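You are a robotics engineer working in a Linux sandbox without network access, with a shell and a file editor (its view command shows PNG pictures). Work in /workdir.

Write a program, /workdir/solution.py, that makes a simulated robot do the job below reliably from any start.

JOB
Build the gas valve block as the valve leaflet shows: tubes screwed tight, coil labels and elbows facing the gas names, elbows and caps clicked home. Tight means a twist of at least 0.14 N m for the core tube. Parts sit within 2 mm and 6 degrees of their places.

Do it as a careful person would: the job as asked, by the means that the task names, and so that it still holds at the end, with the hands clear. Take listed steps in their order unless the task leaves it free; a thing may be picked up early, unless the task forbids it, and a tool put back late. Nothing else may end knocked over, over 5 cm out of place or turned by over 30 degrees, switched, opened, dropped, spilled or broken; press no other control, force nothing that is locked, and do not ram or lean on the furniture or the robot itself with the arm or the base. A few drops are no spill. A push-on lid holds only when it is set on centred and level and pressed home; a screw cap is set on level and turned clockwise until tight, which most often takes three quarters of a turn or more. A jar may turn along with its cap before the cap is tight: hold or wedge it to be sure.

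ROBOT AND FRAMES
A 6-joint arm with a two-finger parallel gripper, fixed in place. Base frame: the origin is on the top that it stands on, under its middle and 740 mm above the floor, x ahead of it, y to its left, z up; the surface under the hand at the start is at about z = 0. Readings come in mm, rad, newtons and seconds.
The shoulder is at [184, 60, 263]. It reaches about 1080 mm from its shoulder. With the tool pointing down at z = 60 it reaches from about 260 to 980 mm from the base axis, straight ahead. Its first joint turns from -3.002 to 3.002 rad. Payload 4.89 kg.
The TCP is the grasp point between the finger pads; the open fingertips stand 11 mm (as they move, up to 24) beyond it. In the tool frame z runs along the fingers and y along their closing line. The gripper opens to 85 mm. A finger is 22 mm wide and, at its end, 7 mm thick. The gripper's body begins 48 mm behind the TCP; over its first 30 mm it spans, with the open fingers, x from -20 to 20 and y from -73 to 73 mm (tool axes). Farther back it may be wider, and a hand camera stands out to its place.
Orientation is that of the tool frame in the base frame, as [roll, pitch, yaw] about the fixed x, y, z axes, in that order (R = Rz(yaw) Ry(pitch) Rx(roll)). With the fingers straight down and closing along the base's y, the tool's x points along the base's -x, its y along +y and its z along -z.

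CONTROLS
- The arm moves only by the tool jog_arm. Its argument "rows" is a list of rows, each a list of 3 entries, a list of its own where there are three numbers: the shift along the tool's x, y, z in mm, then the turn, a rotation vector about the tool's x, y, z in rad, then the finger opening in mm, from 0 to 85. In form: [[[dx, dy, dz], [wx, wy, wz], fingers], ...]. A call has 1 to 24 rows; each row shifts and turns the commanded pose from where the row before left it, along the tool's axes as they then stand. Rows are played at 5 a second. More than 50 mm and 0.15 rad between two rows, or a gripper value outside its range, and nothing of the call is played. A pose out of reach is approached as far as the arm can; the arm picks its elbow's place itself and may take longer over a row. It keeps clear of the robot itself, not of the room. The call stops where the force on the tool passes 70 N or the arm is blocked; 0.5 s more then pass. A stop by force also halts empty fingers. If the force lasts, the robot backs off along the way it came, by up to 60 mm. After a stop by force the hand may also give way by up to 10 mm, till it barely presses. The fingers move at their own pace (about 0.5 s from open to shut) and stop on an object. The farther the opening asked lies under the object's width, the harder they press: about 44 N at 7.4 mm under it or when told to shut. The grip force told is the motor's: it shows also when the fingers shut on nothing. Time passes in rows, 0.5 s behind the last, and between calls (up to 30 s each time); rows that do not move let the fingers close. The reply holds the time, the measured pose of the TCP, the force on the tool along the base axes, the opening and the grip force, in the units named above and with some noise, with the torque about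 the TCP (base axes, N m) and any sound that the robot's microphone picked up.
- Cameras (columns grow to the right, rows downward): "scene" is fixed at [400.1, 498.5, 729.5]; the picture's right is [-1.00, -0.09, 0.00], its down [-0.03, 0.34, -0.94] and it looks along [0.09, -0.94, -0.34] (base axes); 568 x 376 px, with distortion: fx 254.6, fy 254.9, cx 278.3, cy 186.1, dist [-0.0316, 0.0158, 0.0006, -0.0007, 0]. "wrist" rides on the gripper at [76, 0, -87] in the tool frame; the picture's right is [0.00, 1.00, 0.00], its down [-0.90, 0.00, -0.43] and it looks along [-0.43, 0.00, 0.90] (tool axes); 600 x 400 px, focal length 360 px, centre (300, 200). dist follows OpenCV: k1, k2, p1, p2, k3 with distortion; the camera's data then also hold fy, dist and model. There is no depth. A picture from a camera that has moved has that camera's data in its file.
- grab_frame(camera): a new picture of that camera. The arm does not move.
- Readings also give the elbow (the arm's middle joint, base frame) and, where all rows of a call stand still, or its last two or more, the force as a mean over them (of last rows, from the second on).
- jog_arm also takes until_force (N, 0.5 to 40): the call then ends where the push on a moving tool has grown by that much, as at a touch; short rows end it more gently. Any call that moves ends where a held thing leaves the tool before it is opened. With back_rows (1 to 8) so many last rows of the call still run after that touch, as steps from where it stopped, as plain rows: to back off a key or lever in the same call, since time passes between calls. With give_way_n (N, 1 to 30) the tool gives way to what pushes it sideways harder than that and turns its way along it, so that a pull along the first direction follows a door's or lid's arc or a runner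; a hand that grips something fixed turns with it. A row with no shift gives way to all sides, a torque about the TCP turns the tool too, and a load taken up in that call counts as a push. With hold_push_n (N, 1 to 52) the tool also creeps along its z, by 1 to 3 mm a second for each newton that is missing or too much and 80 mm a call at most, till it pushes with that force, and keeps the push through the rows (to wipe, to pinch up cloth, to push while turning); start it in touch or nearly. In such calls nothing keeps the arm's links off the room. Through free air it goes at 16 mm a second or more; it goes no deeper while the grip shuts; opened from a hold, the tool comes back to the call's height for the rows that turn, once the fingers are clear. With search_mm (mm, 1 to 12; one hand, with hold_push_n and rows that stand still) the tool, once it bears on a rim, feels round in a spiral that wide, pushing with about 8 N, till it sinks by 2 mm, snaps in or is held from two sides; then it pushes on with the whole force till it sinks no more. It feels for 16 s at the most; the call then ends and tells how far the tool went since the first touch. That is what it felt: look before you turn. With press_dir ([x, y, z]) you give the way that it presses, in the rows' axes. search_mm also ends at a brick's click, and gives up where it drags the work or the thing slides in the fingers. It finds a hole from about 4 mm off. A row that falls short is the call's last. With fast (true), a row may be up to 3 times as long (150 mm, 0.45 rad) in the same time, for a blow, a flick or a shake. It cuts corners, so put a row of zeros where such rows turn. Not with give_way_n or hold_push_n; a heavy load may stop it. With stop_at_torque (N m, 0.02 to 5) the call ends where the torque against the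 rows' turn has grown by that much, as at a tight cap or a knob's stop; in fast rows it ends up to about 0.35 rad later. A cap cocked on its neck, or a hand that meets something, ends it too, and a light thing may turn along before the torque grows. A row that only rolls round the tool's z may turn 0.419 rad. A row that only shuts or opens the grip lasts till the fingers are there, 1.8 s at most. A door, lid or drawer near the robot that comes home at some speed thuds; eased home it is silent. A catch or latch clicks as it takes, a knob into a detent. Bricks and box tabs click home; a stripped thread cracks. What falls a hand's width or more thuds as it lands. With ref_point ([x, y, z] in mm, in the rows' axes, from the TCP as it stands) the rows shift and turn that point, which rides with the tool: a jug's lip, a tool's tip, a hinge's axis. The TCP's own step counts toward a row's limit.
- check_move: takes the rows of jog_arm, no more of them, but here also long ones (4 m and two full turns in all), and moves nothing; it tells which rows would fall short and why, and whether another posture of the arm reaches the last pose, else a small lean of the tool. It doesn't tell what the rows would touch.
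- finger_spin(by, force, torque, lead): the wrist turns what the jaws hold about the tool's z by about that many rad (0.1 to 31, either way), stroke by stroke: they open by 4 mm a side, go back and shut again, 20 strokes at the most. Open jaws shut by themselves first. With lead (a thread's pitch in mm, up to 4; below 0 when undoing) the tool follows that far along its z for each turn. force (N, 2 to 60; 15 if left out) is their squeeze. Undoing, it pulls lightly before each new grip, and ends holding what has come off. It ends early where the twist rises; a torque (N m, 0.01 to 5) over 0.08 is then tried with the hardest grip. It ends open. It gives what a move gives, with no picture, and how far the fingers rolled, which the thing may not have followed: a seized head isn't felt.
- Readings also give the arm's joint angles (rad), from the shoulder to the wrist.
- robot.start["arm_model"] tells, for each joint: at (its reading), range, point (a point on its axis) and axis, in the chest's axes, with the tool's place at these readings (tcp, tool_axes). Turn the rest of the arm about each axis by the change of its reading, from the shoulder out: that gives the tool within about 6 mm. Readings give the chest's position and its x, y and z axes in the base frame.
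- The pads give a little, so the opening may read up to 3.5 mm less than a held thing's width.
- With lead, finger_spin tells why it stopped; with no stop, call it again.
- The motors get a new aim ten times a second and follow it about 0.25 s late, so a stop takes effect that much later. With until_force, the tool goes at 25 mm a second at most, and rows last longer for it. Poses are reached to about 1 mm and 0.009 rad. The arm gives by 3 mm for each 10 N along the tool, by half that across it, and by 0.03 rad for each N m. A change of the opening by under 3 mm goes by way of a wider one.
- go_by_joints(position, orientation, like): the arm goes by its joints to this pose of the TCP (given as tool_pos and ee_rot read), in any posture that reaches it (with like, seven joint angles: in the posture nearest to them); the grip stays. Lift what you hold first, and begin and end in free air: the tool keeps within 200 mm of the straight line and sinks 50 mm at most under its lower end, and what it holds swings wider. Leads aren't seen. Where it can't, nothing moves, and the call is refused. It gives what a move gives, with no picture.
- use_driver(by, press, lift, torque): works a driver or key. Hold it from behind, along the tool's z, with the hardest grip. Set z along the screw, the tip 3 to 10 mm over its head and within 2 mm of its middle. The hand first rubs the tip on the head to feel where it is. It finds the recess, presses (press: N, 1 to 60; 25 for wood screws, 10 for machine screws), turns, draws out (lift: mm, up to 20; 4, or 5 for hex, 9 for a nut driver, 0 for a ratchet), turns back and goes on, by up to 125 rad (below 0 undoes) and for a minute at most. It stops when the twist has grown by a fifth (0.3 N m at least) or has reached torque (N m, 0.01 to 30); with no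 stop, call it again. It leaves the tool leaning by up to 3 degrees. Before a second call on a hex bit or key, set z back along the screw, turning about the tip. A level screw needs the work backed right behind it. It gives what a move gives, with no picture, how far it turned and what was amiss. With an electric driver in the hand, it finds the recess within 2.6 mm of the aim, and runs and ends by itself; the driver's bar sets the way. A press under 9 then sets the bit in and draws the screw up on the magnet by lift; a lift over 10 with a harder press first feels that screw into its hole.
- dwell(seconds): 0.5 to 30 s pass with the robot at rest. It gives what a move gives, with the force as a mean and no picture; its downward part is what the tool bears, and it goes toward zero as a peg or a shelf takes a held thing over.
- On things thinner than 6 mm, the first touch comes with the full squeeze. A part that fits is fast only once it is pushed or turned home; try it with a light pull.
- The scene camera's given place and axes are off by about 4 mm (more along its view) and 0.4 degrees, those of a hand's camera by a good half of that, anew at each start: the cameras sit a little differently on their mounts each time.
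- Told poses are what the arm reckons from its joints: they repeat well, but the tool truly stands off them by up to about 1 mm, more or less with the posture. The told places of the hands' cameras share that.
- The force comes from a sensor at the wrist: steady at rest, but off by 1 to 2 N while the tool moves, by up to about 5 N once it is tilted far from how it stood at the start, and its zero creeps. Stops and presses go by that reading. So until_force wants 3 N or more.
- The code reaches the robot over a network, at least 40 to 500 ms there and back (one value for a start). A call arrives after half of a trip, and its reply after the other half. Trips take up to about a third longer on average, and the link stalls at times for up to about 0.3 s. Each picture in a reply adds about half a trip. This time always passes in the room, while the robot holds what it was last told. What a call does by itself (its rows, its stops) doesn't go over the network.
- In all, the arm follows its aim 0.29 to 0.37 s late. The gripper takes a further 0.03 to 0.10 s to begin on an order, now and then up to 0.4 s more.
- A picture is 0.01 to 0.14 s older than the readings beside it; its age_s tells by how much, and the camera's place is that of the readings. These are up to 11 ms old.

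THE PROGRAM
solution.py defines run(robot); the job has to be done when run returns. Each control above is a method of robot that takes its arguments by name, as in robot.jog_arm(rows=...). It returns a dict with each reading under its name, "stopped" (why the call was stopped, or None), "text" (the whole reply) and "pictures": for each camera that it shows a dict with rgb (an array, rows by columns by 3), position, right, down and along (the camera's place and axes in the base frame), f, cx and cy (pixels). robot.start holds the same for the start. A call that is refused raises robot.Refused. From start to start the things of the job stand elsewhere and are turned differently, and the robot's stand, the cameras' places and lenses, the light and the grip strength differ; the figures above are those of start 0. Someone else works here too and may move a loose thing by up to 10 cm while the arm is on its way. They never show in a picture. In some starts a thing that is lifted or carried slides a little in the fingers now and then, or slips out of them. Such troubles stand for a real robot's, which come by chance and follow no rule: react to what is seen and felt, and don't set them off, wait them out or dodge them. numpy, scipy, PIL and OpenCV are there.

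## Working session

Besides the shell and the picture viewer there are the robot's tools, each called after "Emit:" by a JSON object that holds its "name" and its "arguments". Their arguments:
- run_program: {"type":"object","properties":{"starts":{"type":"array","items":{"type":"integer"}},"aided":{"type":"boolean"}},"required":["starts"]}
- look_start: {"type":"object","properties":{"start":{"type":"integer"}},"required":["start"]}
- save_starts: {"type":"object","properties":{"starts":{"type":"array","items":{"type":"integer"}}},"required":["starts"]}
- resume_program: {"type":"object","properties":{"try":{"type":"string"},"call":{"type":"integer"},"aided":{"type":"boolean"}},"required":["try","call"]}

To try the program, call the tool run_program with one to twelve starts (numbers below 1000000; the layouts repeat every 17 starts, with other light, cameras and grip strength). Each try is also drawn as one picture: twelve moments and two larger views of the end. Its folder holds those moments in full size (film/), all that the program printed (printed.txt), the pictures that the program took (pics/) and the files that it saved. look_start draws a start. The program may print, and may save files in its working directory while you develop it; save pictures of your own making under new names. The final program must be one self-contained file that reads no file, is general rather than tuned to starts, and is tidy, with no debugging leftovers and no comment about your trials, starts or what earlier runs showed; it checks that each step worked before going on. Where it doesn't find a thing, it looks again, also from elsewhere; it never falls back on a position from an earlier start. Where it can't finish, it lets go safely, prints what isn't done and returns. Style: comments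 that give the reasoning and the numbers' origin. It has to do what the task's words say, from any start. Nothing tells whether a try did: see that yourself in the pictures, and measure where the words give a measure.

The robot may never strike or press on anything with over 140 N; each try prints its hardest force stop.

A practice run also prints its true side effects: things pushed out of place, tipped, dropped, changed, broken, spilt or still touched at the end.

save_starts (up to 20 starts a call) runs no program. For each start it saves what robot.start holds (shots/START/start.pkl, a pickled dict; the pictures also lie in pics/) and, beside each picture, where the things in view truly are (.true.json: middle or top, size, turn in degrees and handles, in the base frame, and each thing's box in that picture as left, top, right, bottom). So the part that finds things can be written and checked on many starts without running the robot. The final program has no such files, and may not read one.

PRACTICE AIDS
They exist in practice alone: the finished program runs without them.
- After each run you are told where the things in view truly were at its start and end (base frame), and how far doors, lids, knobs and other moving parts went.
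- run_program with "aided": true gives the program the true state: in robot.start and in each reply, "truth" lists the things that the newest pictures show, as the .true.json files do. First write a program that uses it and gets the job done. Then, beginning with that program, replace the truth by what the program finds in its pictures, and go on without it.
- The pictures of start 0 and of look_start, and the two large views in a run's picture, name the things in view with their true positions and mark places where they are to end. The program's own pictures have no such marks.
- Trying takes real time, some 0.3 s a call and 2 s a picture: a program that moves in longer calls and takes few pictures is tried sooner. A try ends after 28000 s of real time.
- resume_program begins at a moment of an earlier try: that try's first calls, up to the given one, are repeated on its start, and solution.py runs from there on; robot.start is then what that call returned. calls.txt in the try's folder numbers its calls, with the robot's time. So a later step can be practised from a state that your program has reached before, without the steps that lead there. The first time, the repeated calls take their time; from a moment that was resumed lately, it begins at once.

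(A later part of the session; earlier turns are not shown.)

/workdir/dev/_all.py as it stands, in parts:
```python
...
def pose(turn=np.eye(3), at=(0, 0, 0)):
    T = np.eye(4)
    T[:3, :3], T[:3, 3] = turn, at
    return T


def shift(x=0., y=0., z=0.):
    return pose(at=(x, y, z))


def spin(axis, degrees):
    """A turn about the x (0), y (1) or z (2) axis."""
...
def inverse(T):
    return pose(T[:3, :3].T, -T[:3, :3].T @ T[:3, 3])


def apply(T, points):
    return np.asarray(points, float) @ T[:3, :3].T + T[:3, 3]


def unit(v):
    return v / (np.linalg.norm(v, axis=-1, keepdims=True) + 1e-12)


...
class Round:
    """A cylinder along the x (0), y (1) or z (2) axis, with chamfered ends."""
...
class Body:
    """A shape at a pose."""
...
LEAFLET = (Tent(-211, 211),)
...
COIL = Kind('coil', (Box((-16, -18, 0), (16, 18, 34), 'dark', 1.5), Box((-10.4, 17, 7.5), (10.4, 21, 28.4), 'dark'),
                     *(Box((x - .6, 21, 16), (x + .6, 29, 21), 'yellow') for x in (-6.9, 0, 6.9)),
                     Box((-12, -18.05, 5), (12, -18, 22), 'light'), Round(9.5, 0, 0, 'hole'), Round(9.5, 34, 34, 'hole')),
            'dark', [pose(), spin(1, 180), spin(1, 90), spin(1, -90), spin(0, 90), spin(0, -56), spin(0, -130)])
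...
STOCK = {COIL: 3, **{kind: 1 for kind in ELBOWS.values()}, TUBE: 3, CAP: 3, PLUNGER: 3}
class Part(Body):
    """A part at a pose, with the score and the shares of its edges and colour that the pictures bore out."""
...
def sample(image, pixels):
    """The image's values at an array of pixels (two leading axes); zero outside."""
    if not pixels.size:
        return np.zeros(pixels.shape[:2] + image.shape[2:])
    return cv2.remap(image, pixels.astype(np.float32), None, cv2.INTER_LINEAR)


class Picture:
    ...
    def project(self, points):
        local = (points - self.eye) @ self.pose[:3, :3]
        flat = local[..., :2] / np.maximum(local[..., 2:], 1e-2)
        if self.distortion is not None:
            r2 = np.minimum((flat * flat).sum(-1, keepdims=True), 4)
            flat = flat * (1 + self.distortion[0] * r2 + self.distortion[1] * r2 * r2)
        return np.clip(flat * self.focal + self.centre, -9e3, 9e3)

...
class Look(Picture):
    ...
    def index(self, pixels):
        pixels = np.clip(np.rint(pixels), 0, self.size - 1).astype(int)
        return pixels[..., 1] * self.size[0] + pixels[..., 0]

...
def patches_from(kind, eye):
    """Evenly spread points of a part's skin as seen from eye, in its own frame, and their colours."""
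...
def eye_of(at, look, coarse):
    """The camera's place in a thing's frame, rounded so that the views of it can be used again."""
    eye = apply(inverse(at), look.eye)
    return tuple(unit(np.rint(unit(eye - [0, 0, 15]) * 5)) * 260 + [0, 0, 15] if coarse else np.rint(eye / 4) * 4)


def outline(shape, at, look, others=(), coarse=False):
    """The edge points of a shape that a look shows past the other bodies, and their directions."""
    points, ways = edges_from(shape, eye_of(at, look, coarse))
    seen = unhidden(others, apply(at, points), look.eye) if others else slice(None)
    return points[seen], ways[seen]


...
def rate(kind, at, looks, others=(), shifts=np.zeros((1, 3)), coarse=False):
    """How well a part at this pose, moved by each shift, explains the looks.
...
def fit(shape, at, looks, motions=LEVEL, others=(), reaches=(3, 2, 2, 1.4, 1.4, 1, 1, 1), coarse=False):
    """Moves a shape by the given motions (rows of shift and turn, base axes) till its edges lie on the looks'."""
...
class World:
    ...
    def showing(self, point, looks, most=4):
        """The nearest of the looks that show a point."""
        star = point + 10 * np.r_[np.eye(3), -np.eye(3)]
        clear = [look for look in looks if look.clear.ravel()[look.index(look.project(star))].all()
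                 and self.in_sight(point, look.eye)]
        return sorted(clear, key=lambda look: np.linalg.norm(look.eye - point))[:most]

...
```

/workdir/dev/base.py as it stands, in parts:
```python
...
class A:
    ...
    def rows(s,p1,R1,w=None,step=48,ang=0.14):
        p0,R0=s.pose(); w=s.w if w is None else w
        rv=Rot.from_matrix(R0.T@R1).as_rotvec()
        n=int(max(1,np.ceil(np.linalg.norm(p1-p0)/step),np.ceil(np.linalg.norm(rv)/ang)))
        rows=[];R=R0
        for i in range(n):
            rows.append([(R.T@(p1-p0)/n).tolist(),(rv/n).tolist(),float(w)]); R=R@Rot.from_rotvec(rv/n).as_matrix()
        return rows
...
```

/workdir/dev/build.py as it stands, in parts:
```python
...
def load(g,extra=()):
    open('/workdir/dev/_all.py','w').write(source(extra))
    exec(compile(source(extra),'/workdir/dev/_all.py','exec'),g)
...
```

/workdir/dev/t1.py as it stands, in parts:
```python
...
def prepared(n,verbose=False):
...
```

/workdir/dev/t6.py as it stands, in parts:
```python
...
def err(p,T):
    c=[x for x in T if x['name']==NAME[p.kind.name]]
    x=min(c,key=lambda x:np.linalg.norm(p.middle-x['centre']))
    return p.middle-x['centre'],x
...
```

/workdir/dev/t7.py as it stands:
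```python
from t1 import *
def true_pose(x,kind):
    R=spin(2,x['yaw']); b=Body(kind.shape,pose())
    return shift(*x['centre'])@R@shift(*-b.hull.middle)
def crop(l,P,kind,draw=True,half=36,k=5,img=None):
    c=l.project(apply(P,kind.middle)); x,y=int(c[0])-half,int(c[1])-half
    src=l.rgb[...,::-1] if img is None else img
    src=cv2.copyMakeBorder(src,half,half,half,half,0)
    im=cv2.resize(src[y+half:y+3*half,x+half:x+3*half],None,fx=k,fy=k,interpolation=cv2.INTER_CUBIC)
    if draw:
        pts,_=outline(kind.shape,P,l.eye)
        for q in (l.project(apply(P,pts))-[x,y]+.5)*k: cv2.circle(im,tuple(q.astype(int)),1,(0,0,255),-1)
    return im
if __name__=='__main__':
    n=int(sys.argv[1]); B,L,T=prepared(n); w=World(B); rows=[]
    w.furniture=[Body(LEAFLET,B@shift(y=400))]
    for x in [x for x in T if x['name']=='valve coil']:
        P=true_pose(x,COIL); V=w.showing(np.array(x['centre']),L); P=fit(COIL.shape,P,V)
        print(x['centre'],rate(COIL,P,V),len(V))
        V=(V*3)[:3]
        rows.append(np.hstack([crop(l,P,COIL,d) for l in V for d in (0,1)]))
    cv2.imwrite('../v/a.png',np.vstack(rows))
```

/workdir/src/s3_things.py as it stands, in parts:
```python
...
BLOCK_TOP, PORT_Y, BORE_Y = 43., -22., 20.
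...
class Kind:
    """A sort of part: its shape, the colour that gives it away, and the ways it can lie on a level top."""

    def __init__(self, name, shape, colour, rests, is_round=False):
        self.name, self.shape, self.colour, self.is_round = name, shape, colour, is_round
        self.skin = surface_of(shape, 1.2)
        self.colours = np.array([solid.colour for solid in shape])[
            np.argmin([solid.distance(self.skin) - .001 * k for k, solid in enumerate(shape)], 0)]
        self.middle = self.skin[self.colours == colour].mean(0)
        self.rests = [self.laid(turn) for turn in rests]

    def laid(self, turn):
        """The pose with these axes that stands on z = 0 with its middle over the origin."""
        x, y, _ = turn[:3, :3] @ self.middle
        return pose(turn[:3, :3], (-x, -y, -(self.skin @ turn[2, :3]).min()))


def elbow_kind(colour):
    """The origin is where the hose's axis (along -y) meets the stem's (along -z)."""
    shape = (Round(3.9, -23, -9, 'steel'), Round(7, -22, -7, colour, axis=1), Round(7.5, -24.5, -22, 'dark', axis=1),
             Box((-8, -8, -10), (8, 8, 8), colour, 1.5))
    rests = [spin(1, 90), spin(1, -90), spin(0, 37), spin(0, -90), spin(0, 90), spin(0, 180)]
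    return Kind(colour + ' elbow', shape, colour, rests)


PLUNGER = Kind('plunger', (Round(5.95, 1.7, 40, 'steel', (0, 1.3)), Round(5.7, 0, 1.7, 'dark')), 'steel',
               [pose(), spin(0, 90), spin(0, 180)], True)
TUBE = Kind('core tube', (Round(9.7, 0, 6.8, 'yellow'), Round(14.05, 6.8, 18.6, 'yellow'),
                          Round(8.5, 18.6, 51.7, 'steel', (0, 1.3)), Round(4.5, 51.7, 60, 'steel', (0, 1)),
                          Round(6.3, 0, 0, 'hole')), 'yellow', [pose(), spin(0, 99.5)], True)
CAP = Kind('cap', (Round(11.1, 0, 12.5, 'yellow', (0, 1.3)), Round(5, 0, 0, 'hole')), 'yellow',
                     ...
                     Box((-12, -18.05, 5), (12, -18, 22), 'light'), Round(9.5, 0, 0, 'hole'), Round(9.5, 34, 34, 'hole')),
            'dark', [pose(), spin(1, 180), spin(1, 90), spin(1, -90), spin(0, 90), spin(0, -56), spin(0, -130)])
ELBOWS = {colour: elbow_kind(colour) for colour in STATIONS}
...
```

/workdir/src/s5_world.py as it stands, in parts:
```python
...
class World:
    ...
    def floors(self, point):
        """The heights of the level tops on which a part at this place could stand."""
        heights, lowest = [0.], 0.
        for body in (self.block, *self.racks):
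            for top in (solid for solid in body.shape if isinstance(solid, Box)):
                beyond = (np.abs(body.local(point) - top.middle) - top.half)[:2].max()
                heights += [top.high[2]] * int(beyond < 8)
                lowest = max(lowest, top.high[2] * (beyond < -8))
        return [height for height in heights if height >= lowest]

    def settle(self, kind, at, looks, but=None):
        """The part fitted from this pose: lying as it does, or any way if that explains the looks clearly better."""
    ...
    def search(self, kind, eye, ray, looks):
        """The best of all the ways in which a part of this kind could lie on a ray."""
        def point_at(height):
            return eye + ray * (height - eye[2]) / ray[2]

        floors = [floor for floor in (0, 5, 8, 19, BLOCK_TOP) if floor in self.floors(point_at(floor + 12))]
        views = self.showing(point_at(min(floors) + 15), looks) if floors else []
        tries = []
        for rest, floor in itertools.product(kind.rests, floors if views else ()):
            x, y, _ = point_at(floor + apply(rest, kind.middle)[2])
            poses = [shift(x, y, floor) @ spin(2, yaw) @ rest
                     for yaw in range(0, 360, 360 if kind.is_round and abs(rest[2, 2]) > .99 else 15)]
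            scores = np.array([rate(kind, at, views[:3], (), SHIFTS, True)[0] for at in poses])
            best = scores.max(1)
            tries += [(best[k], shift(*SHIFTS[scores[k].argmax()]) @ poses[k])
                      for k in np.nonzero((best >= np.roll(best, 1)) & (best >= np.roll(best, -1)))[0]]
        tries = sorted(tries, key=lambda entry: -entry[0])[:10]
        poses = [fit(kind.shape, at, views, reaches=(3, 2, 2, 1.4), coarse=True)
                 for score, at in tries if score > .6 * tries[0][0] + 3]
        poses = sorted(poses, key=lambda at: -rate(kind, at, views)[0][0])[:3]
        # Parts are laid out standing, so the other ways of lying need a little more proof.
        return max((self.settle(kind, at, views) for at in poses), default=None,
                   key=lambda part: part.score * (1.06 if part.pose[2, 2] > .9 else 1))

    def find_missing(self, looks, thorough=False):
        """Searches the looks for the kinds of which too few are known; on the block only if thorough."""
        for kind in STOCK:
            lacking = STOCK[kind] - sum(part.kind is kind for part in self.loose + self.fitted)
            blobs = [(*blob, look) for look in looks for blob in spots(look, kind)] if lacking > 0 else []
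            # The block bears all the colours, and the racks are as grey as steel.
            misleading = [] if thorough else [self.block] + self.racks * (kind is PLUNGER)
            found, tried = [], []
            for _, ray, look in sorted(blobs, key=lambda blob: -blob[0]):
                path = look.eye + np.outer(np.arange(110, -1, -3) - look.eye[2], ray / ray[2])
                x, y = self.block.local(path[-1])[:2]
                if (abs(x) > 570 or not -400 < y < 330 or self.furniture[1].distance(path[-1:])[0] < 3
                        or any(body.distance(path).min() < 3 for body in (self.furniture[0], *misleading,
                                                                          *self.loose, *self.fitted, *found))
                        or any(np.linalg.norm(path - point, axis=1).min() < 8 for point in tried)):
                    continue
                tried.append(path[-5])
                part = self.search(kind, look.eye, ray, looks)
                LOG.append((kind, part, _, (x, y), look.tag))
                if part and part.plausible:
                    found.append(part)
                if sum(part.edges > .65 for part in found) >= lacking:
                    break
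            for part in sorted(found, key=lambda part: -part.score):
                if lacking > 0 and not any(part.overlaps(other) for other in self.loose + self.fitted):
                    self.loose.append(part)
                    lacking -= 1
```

```bash
cd /workdir/dev && cat > t8.py <<'E'
from t7 import *
from t6 import err
def loose(n):
    K={k.name:k for k in STOCK}
    return [Part(K[a],P) for a,P in pickle.load(open(f'../v/loose{n}.pkl','rb'))]
def row(n,sel):
    B,L,T=prepared(n); w=World(B); w.furniture=[Body(LEAFLET,B@shift(y=400))]
    p=[p for p in loose(n) if sel(p,*err(p,T))][0]; V=(w.showing(p.middle,L)*3)[:3]
    print(n,p.kind.name,apply(inverse(B),p.middle),err(p,T)[1])
    return np.hstack([crop(l,p.pose,p.kind,d,45,4) for l in V for d in (0,1)])
if __name__=='__main__':
  cv2.imwrite('../v/a.png',np.vstack([row(114,lambda p,e,x:p.kind is COIL and abs(e).max()>4),row(116,lambda p,e,x:x['tilt']==63),row(102,lambda p,e,x:x['tilt']==99),row(115,lambda p,e,x:p.pose[2,2]<-.9 and p.kind is COIL)]))
E
python t8.py
```

```text
114 coil [ 118.7  -186.68   17.02] {'name': 'valve coil', 'centre': [43.0, 487.0, 17.0], 'size': [32.0, 47.0, 34.0], 'yaw': 57.0, 'tilt': 0, 'foot_top_z': [0.0, 34.0]}Traceback (most recent call last):
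  File "/workdir/dev/t8.py", line 12, in <module>
    cv2.imwrite('../v/a.png',np.vstack([row(114,lambda p,e,x:p.kind is COIL and abs(e).max()>4),row(116,lambda p,e,x:x['tilt']==63),row(102,lambda p,e,x:x['tilt']==99),row(115,lambda p,e,x:p.pose[2,2]<-.9 and p.kind is COIL)]))
                                        ~~~^^^^^^^^^^^^^^^^^^^^^^^^^^^^^^^^^^^^^^^^^^^^^^^^^^^^
  File "/workdir/dev/t8.py", line 10, in row
    return np.hstack([crop(l,p.pose,p.kind,d,45,4) for l in V for d in (0,1)])
                      ~~~~^^^^^^^^^^^^^^^^^^^^^^^^
  File "/workdir/dev/t7.py", line 11, in crop
    pts,_=outline(kind.shape,P,l.eye)
          ~~~~~~~^^^^^^^^^^^^^^^^^^^^
  File "/workdir/dev/_all.py", line 563, in outline
    points, ways = edges_from(shape, eye_of(at, look, coarse))
                                     ~~~~~~^^^^^^^^^^^^^^^^^^
  File "/workdir/dev/_all.py", line 557, in eye_of
    eye = apply(inverse(at), look.eye)
                             ^^^^^^^^
AttributeError: 'numpy.ndarray' object has no attribute 'eye'
```

View /workdir/v/a.png

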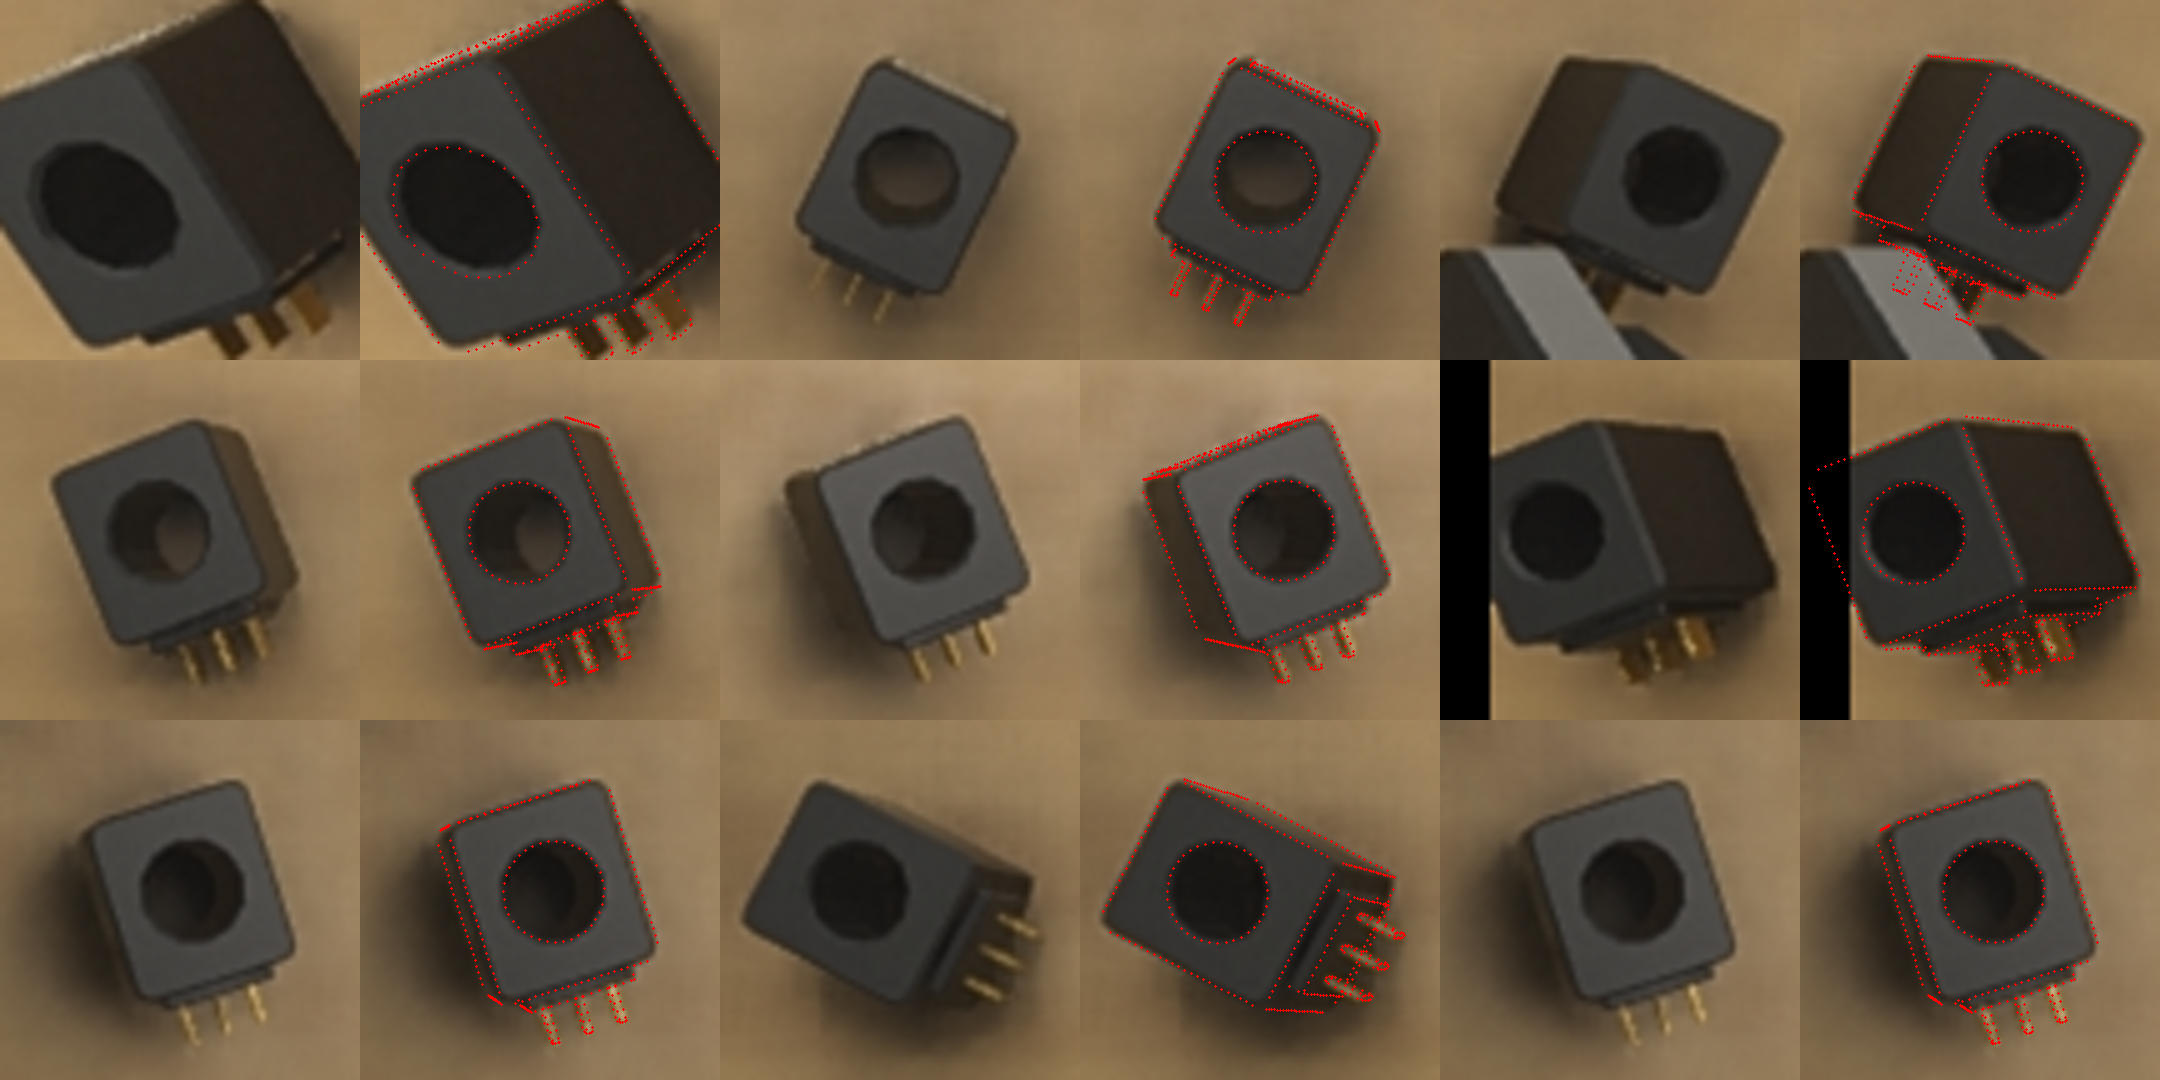

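```bash
cd /workdir/dev && sed -i 's/outline(kind.shape,P,l.eye)/outline(kind.shape,P,l)/' t7.py && python t8.py
```

```text
114 coil [ 118.7  -186.68   17.02] {'name': 'valve coil', 'centre': [43.0, 487.0, 17.0], 'size': [32.0, 47.0, 34.0], 'yaw': 57.0, 'tilt': 0, 'foot_top_z': [0.0, 34.0]}
116 red elbow [-29.45  68.97   4.27] {'name': 'red hose elbow', 'centre': [315.0, 633.0, 8.0], 'size': [16.0, 32.0, 31.0], 'yaw': 0.0, 'tilt': 63, 'foot_top_z': [-10.0, 26.0]}
102 core tube [-214.92 -152.26   11.9 ] {'name': 'core tube', 'centre': [715.0, -135.0, 12.0], 'size': [28.0, 28.0, 60.0], 'yaw': -167.0, 'tilt': 99, 'foot_top_z': [-13.0, 36.0]}
115 coil [143.54 101.04  17.02] {'name': 'valve coil', 'centre': [356.0, -390.0, 17.0], 'size': [32.0, 47.0, 34.0], 'yaw': 154.0, 'tilt': 0, 'foot_top_z': [0.0, 34.0]}
```

View /workdir/v/a.png

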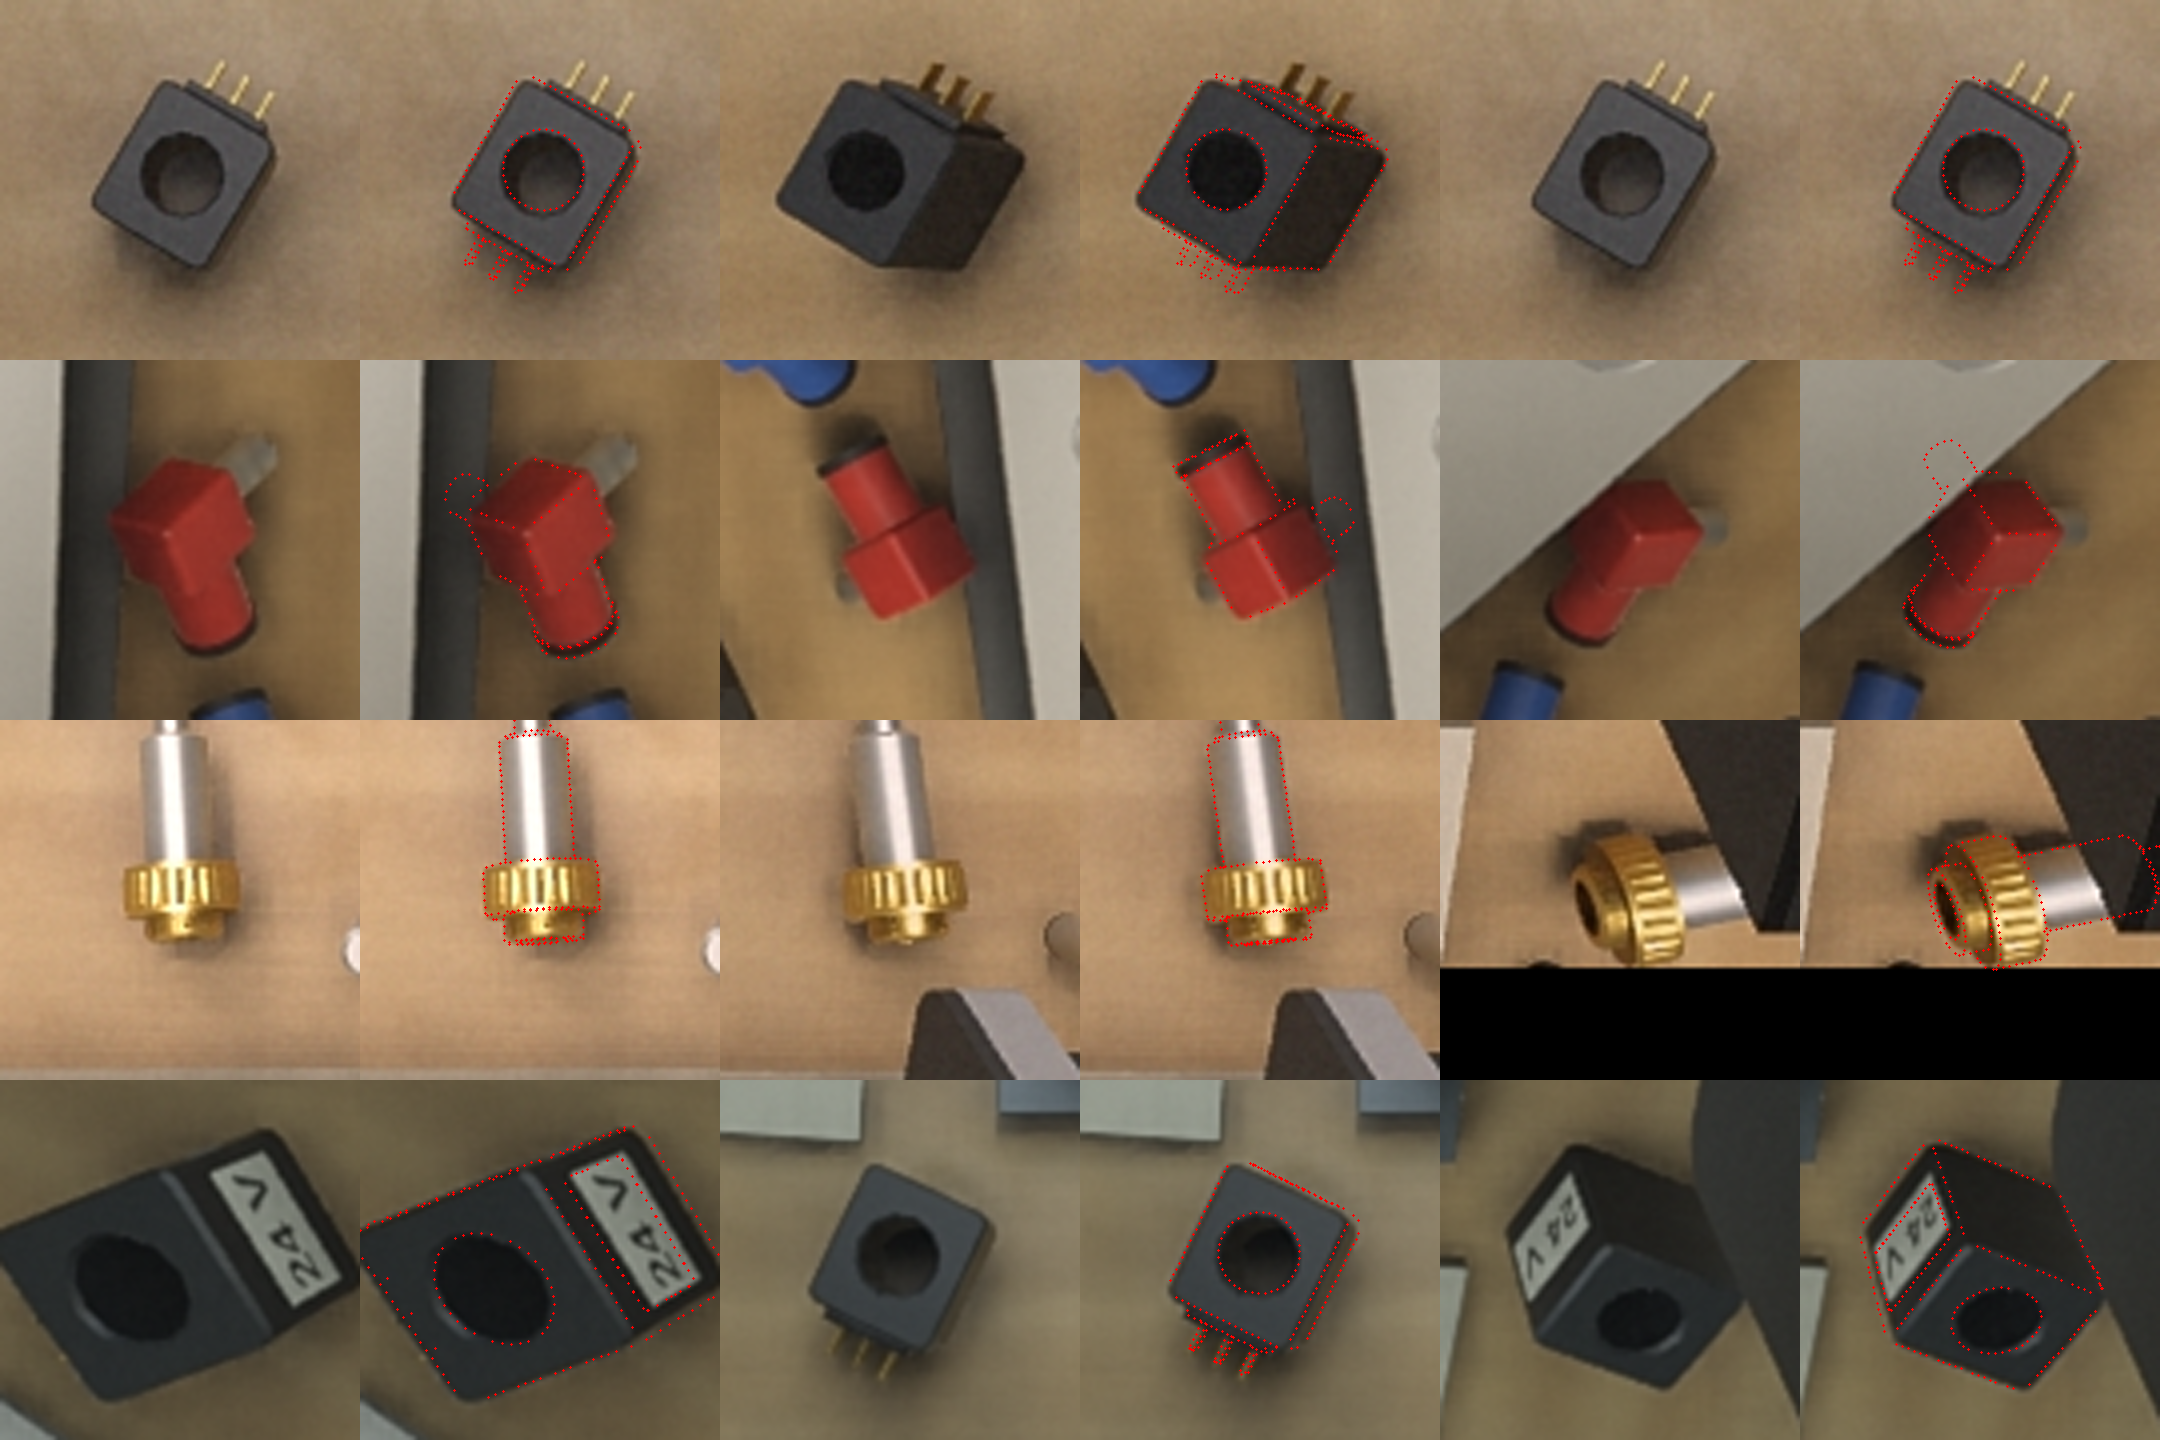

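```bash
cd /workdir && python - <<'E'
s=open('src/s3_things.py').read()
s=s.replace('''    """A sort of part: its shape, the colour that gives it away, and the ways it can lie on a level top."""

    def __init__(self, name, shape, colour, rests, is_round=False):
        self.name, self.shape, self.colour, self.is_round = name, shape, colour, is_round
''','''    """A sort of part: its shape, the colour that gives it away, the ways it can lie on a level top, and
    the turns after which it looks much the same."""

    def __init__(self, name, shape, colour, rests, twins, is_round=False):
        self.name, self.shape, self.colour, self.twins, self.is_round = name, shape, colour, twins, is_round
''')
s=s.replace("return Kind(colour + ' elbow', shape, colour, rests)","return Kind(colour + ' elbow', shape, colour, rests, [spin(1, angle) for angle in (90, 180, 270)])")
s=s.replace("""               [pose(), spin(0, 90), spin(0, 180)], True)
TUBE""","""               [pose(), spin(0, 90), spin(0, 180)], [shift(z=40) @ spin(0, 180)], True)
TUBE""")
s=s.replace("[pose(), spin(0, 99.5)], True)","[pose(), spin(0, 99.5)], [], True)")
s=s.replace("""           [pose(), spin(0, 90), spin(0, 180)], True)
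COIL""","""           [pose(), spin(0, 90), spin(0, 180)], [shift(z=12.5) @ spin(0, 180)], True)
COIL""")
s=s.replace("spin(0, -56), spin(0, -130)])","""spin(0, -56), spin(0, -130)],
            [shift(z=17) @ pose(turn) @ shift(z=-17) for turn in Rotation.create_group('O').as_matrix()])""")
s=s.replace("Round(9.7, 0, 6.8, 'yellow')","Round(9.3, 0, 6.8, 'yellow')")
open('src/s3_things.py','w').write(s)
s=open('src/s5_world.py').read()
a=s.index("        poses = sorted(poses, key=lambda at: -rate"); b=s.index("    def find_missing")
s=s[:a]+'''        part = self.best_of(kind, poses, views)
        return part and self.best_of(kind, [part.pose] + [part.pose @ twin for twin in kind.twins], views)

    def best_of(self, kind, poses, looks, but=None):
        poses = sorted(poses, key=lambda at: -rate(kind, at, looks)[0][0])[:3]
        # Parts are laid out standing, so the other ways of lying need a little more proof.
        return max((self.settle(kind, at, looks, but) for at in poses), default=None,
                   key=lambda part: part.score * (1.04 if part.pose[2, 2] > .9 else 1))

'''+s[b:]
s=s.replace("""        return [height for height in heights if height >= lowest]
""","""        return [height for height in heights if height >= lowest] + [19 - 6.8] * (lowest == 19)
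""").replace("""could stand.\"\"\"
        heights, lowest""","""could stand; on the plunger rack
        also that of a tube's foot in one of its holes.\"\"\"
        heights, lowest""").replace("(0, 5, 8, 19, BLOCK_TOP) if floor","(0, 5, 8, 19 - 6.8, 19, BLOCK_TOP) if floor")
open('src/s5_world.py','w').write(s)
E
cd dev && export OMP_NUM_THREADS=1 && (python t6.py 102 103 104 105 106 107 108 109 110 > /tmp/a.txt & python t6.py 111 112 113 114 115 116 100 118 > /tmp/b.txt; wait; cat /tmp/a.txt /tmp/b.txt)
```

```text
Traceback (most recent call last):
  File "/workdir/dev/t6.py", line 14, in <module>
    w=World(B); w.map_bench(L); t2=time.time(); w.find_missing(L)
                                                ~~~~~~~~~~~~~~^^^
  File "/workdir/dev/_all.py", line 835, in find_missing
    part = self.search(kind, look.eye, ray, looks)
  File "/workdir/dev/_all.py", line 795, in search
    floors = [floor for floor in (0, 5, 8, 19 - 6.8, 19, BLOCK_TOP) if floor in self.floors(point_at(floor + 12))]
                                                                                ~~~~~~~~~~~^^^^^^^^^^^^^^^^^^^^^^
  File "/workdir/dev/_all.py", line 779, in floors
    return [height for height in heights if height >= lowest] + [19 - 6.8] * (lowest == 19)
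                                                                ~~~~~~~~~~~^~~~~~~~~~~~~~~~
TypeError: can't multiply sequence by non-int of type 'numpy.bool'
Traceback (most recent call last):
  File "/workdir/dev/t6.py", line 14, in <module>
    w=World(B); w.map_bench(L); t2=time.time(); w.find_missing(L)
                                                ~~~~~~~~~~~~~~^^^
  File "/workdir/dev/_all.py", line 835, in find_missing
    part = self.search(kind, look.eye, ray, looks)
  File "/workdir/dev/_all.py", line 795, in search
    floors = [floor for floor in (0, 5, 8, 19 - 6.8, 19, BLOCK_TOP) if floor in self.floors(point_at(floor + 12))]
                                                                                ~~~~~~~~~~~^^^^^^^^^^^^^^^^^^^^^^
  File "/workdir/dev/_all.py", line 779, in floors
    return [height for height in heights if height >= lowest] + [19 - 6.8] * (lowest == 19)
                                                                ~~~~~~~~~~~^~~~~~~~~~~~~~~~
TypeError: can't multiply sequence by non-int of type 'numpy.bool'
```

```bash
cd /workdir && sed -i 's/\[19 - 6.8\] \* (lowest == 19)/[19 - 6.8] * int(lowest == 19)/' src/s5_world.py && cd dev && export OMP_NUM_THREADS=1 && (python t6.py 102 103 104 105 106 107 108 109 110 > /tmp/a.txt & python t6.py 111 112 113 114 115 116 100 118 > /tmp/b.txt; wait; cat /tmp/a.txt /tmp/b.txt)
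```

```text
102 15 searches 22 3.0 6.2
   coil         sc   177 e 0.73 c 0.71 err [-0.5 -0.9  0. ] tilt 180/0 yaw -179
   core tube    sc   101 e 0.57 c 0.66 err [-0.9 -1.9 -0. ] tilt 100/99 yaw 0
103 15 searches 19 3.0 4.9
104 15 searches 19 3.2 5.5
105 15 searches 21 3.3 5.5
   coil         sc   171 e 0.68 c 0.66 err [ 0.3 -0.6 -0. ] tilt 180/0 yaw -180
106 15 searches 19 3.2 5.0
   coil         sc   238 e 0.76 c 0.85 err [-2.   0.3  0. ] tilt 180/0 yaw -180
107 15 searches 19 3.4 5.4
   coil         sc   171 e 0.71 c 0.66 err [0.4 1.2 0. ] tilt 180/0 yaw -179
   coil         sc   170 e 0.67 c 0.69 err [-0.6  1.   0. ] tilt 180/0 yaw 179
108 14 searches 54 3.3 6.3
   coil         sc   166 e 0.71 c 0.64 err [-0.5 -0.6 -0.7] tilt 178/0 yaw 180
109 15 searches 29 3.1 8.9
   green elbow  sc    83 e 0.62 c 0.89 err [-0.4  0.6 -0. ] tilt 90/90 yaw -83
110 15 searches 31 3.2 8.1
   coil         sc    95 e 0.53 c 0.67 err [ 0.  -0.2  1.8] tilt 89/0 yaw 31
111 15 searches 19 3.0 7.1
   coil         sc   270 e 0.82 c 0.90 err [-0.6  1.4  0. ] tilt 180/0 yaw -180
112 15 searches 23 3.0 5.7
     rej core tube    sc    31 e 0.45 c 0.44 err [ -31.3 -237.6   -1.4] tilt 2/0 yaw 0 0.78 [239.  78.  29.]
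113 15 searches 36 3.2 8.6
114 15 searches 21 3.2 4.6
   coil         sc   214 e 0.75 c 0.82 err [-1.3 -0.6  0. ] tilt 180/0 yaw -178
   red elbow    sc    83 e 0.61 c 0.85 err [-1.1 -0.3 -0. ] tilt 90/90 yaw 73
115 15 searches 19 3.2 5.6
   coil         sc   253 e 0.82 c 0.84 err [0.8 2.2 0. ] tilt 180/0 yaw 180
   coil         sc   148 e 0.66 c 0.59 err [0.8 1.8 0. ] tilt 180/0 yaw -180
   coil         sc   132 e 0.73 c 0.51 err [-0.7  0.6  0.9] tilt 6/0 yaw -0
116 15 searches 20 3.3 6.2
   coil         sc   202 e 0.74 c 0.82 err [0.2 1.6 0. ] tilt 180/0 yaw -178
   red elbow    sc    95 e 0.68 c 0.86 err [0.8 0.5 0.4] tilt 69/63 yaw -4
100 15 searches 39 3.4 9.9
   green elbow  sc    80 e 0.62 c 0.79 err [ 0.1  0.2 -0. ] tilt 90/90 yaw -69
     rej red elbow    sc    43 e 0.48 c 0.79 err [ 6.1  4.7 12.1] tilt 154/90 yaw -106 0.78 [ -86. -107.   20.]
118 15 searches 19 3.1 4.1
   coil         sc   176 e 0.67 c 0.68 err [1.1 0.2 0.1] tilt 10/7 yaw -0
```

```bash
cd /workdir/dev && cat > t9.py <<'E'
from t8 import *
n=115; B,L,T=prepared(n); w=World(B); w.furniture=[Body(LEAFLET,B@shift(y=400))]
p=[p for p in loose(n) if p.pose[2,2]<-.9 and p.kind is COIL][0]; V=w.showing(p.middle,L)
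F=shift(z=17)@spin(1,180)@shift(z=-17); rows=[]
for P in (p.pose,p.pose@F):
    P=fit(COIL.shape,P,V); ims=[]
    for l in V:
        pt,col=patches_from(COIL,eye_of(P,l,False))
        print(np.ravel(rate(COIL,P,[l])),len(outline(COIL.shape,P,l)[0]),{c:int((col==c).sum()) for c in set(col.tolist())})
        im=crop(l,P,COIL,1,45,5); c=l.project(apply(P,COIL.middle)); o=[int(c[0])-45,int(c[1])-45]
        for q,k in zip((l.project(apply(P,pt))-o+.5)*5,col): cv2.circle(im,tuple(q.astype(int)),2,{'dark':(255,0,0),'light':(0,255,0),'hole':(255,255,255),'yellow':(0,255,255)}[k],-1)
        ims.append(im)
    rows.append(np.hstack(ims))
cv2.imwrite('../v/a.png',np.vstack(rows))
E
python t9.py
```

```text
[288.92   0.88   0.9 ] 263 {'hole': 38, 'dark': 216, 'light': 39}
[163.38   0.73   0.68] 240 {'hole': 46, 'yellow': 13, 'dark': 190}
[289.74   0.82   0.89] 264 {'hole': 34, 'yellow': 1, 'dark': 272, 'light': 35}
[270.17   0.83   0.85] 261 {'hole': 33, 'dark': 257, 'light': 45}
[227.12   0.71   0.87] 246 {'hole': 37, 'dark': 215, 'light': 40}
[150.66   0.71   0.7 ] 209 {'hole': 46, 'yellow': 12, 'dark': 199}
[254.67   0.73   0.88] 269 {'hole': 31, 'yellow': 1, 'dark': 279, 'light': 34}
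[244.67   0.74   0.86] 261 {'hole': 30, 'dark': 254, 'light': 47}
```

View /workdir/v/a.png

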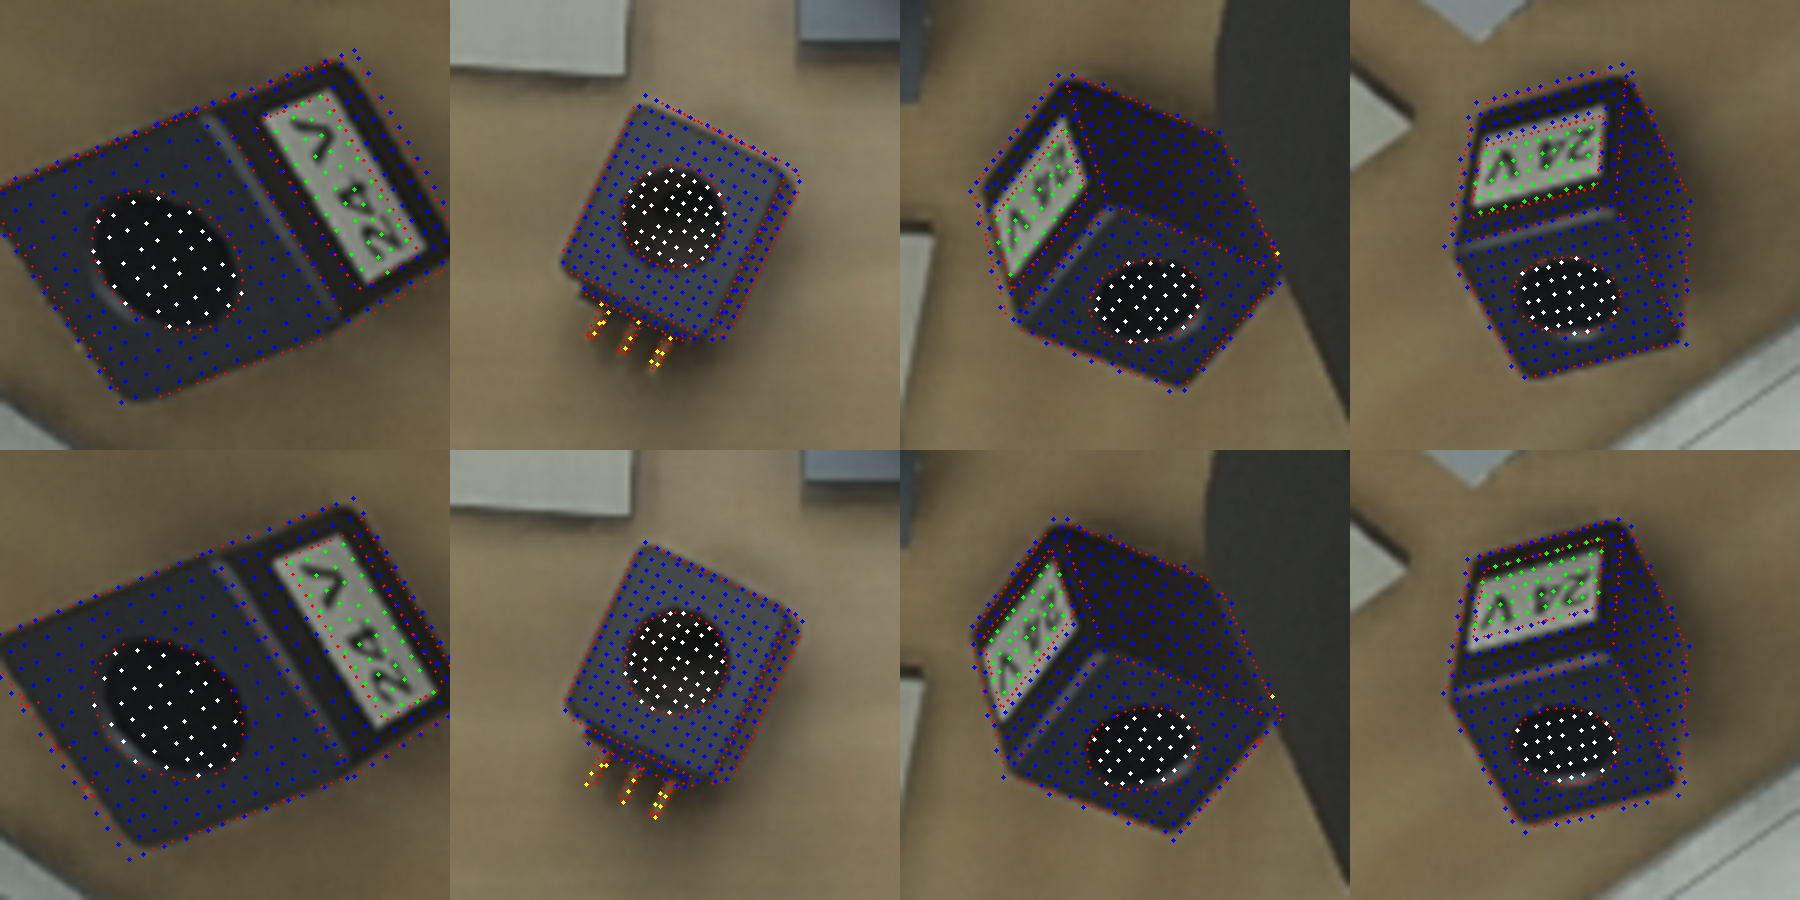

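```bash
cd /workdir/dev && cat > t9.py <<'E'
from t8 import *
u,v=np.meshgrid(np.arange(-20,20.01,.1),np.arange(38,-4.01,-.1))
acc={k:[] for k in 'LCP'}
sh=(COIL.shape[0],)+COIL.shape[-2:]
for n in ALL:
    B,L,T=prepared(n); w=World(B); w.furniture=[Body(LEAFLET,B@shift(y=400))]
    for x in [x for x in T if x['name']=='valve coil' and x['tilt']==0]:
        P=true_pose(x,COIL); P[2,3]=round(P[2,3]); V=w.showing(np.array(x['centre']),L,9); P=fit(sh,P,V)
        for l in V:
            e=unit(apply(inverse(P),l.eye)-[0,0,17]); d=np.linalg.norm(l.eye-P[:3,3])
            if d>400: continue
            if e[1]<-.45: acc['L'].append(sample(l.rgb,l.project(apply(P,np.dstack([u,u*0-18,v])))))
            if e[1]>.45: acc['C'].append(sample(l.rgb,l.project(apply(P,np.dstack([-u,u*0+21,v])))))
            if abs(e[0])>.45: acc['P'].append(sample(l.rgb,l.project(apply(P,np.dstack([u*0+6.9*np.sign(e[0]),u+20,v])))))
ims=[]
for k in acc:
    print(k,len(acc[k])); im=np.median(acc[k],0)[...,::-1]; im=np.uint8((im/im.max())**.6*255).copy()
    for z in range(0,36,2): cv2.line(im,(0,380-z*10),(14 if z%10==0 else 6,380-z*10),(0,0,255))
    for x in range(-20,21,2): cv2.line(im,(200+x*10,0),(200+x*10,14 if x%10==0 else 6),(0,0,255))
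    ims.append(im)
cv2.imwrite('../v/a.png',np.hstack(ims))
E
python t9.py
```

```text
L 12
C 9
P 20
```

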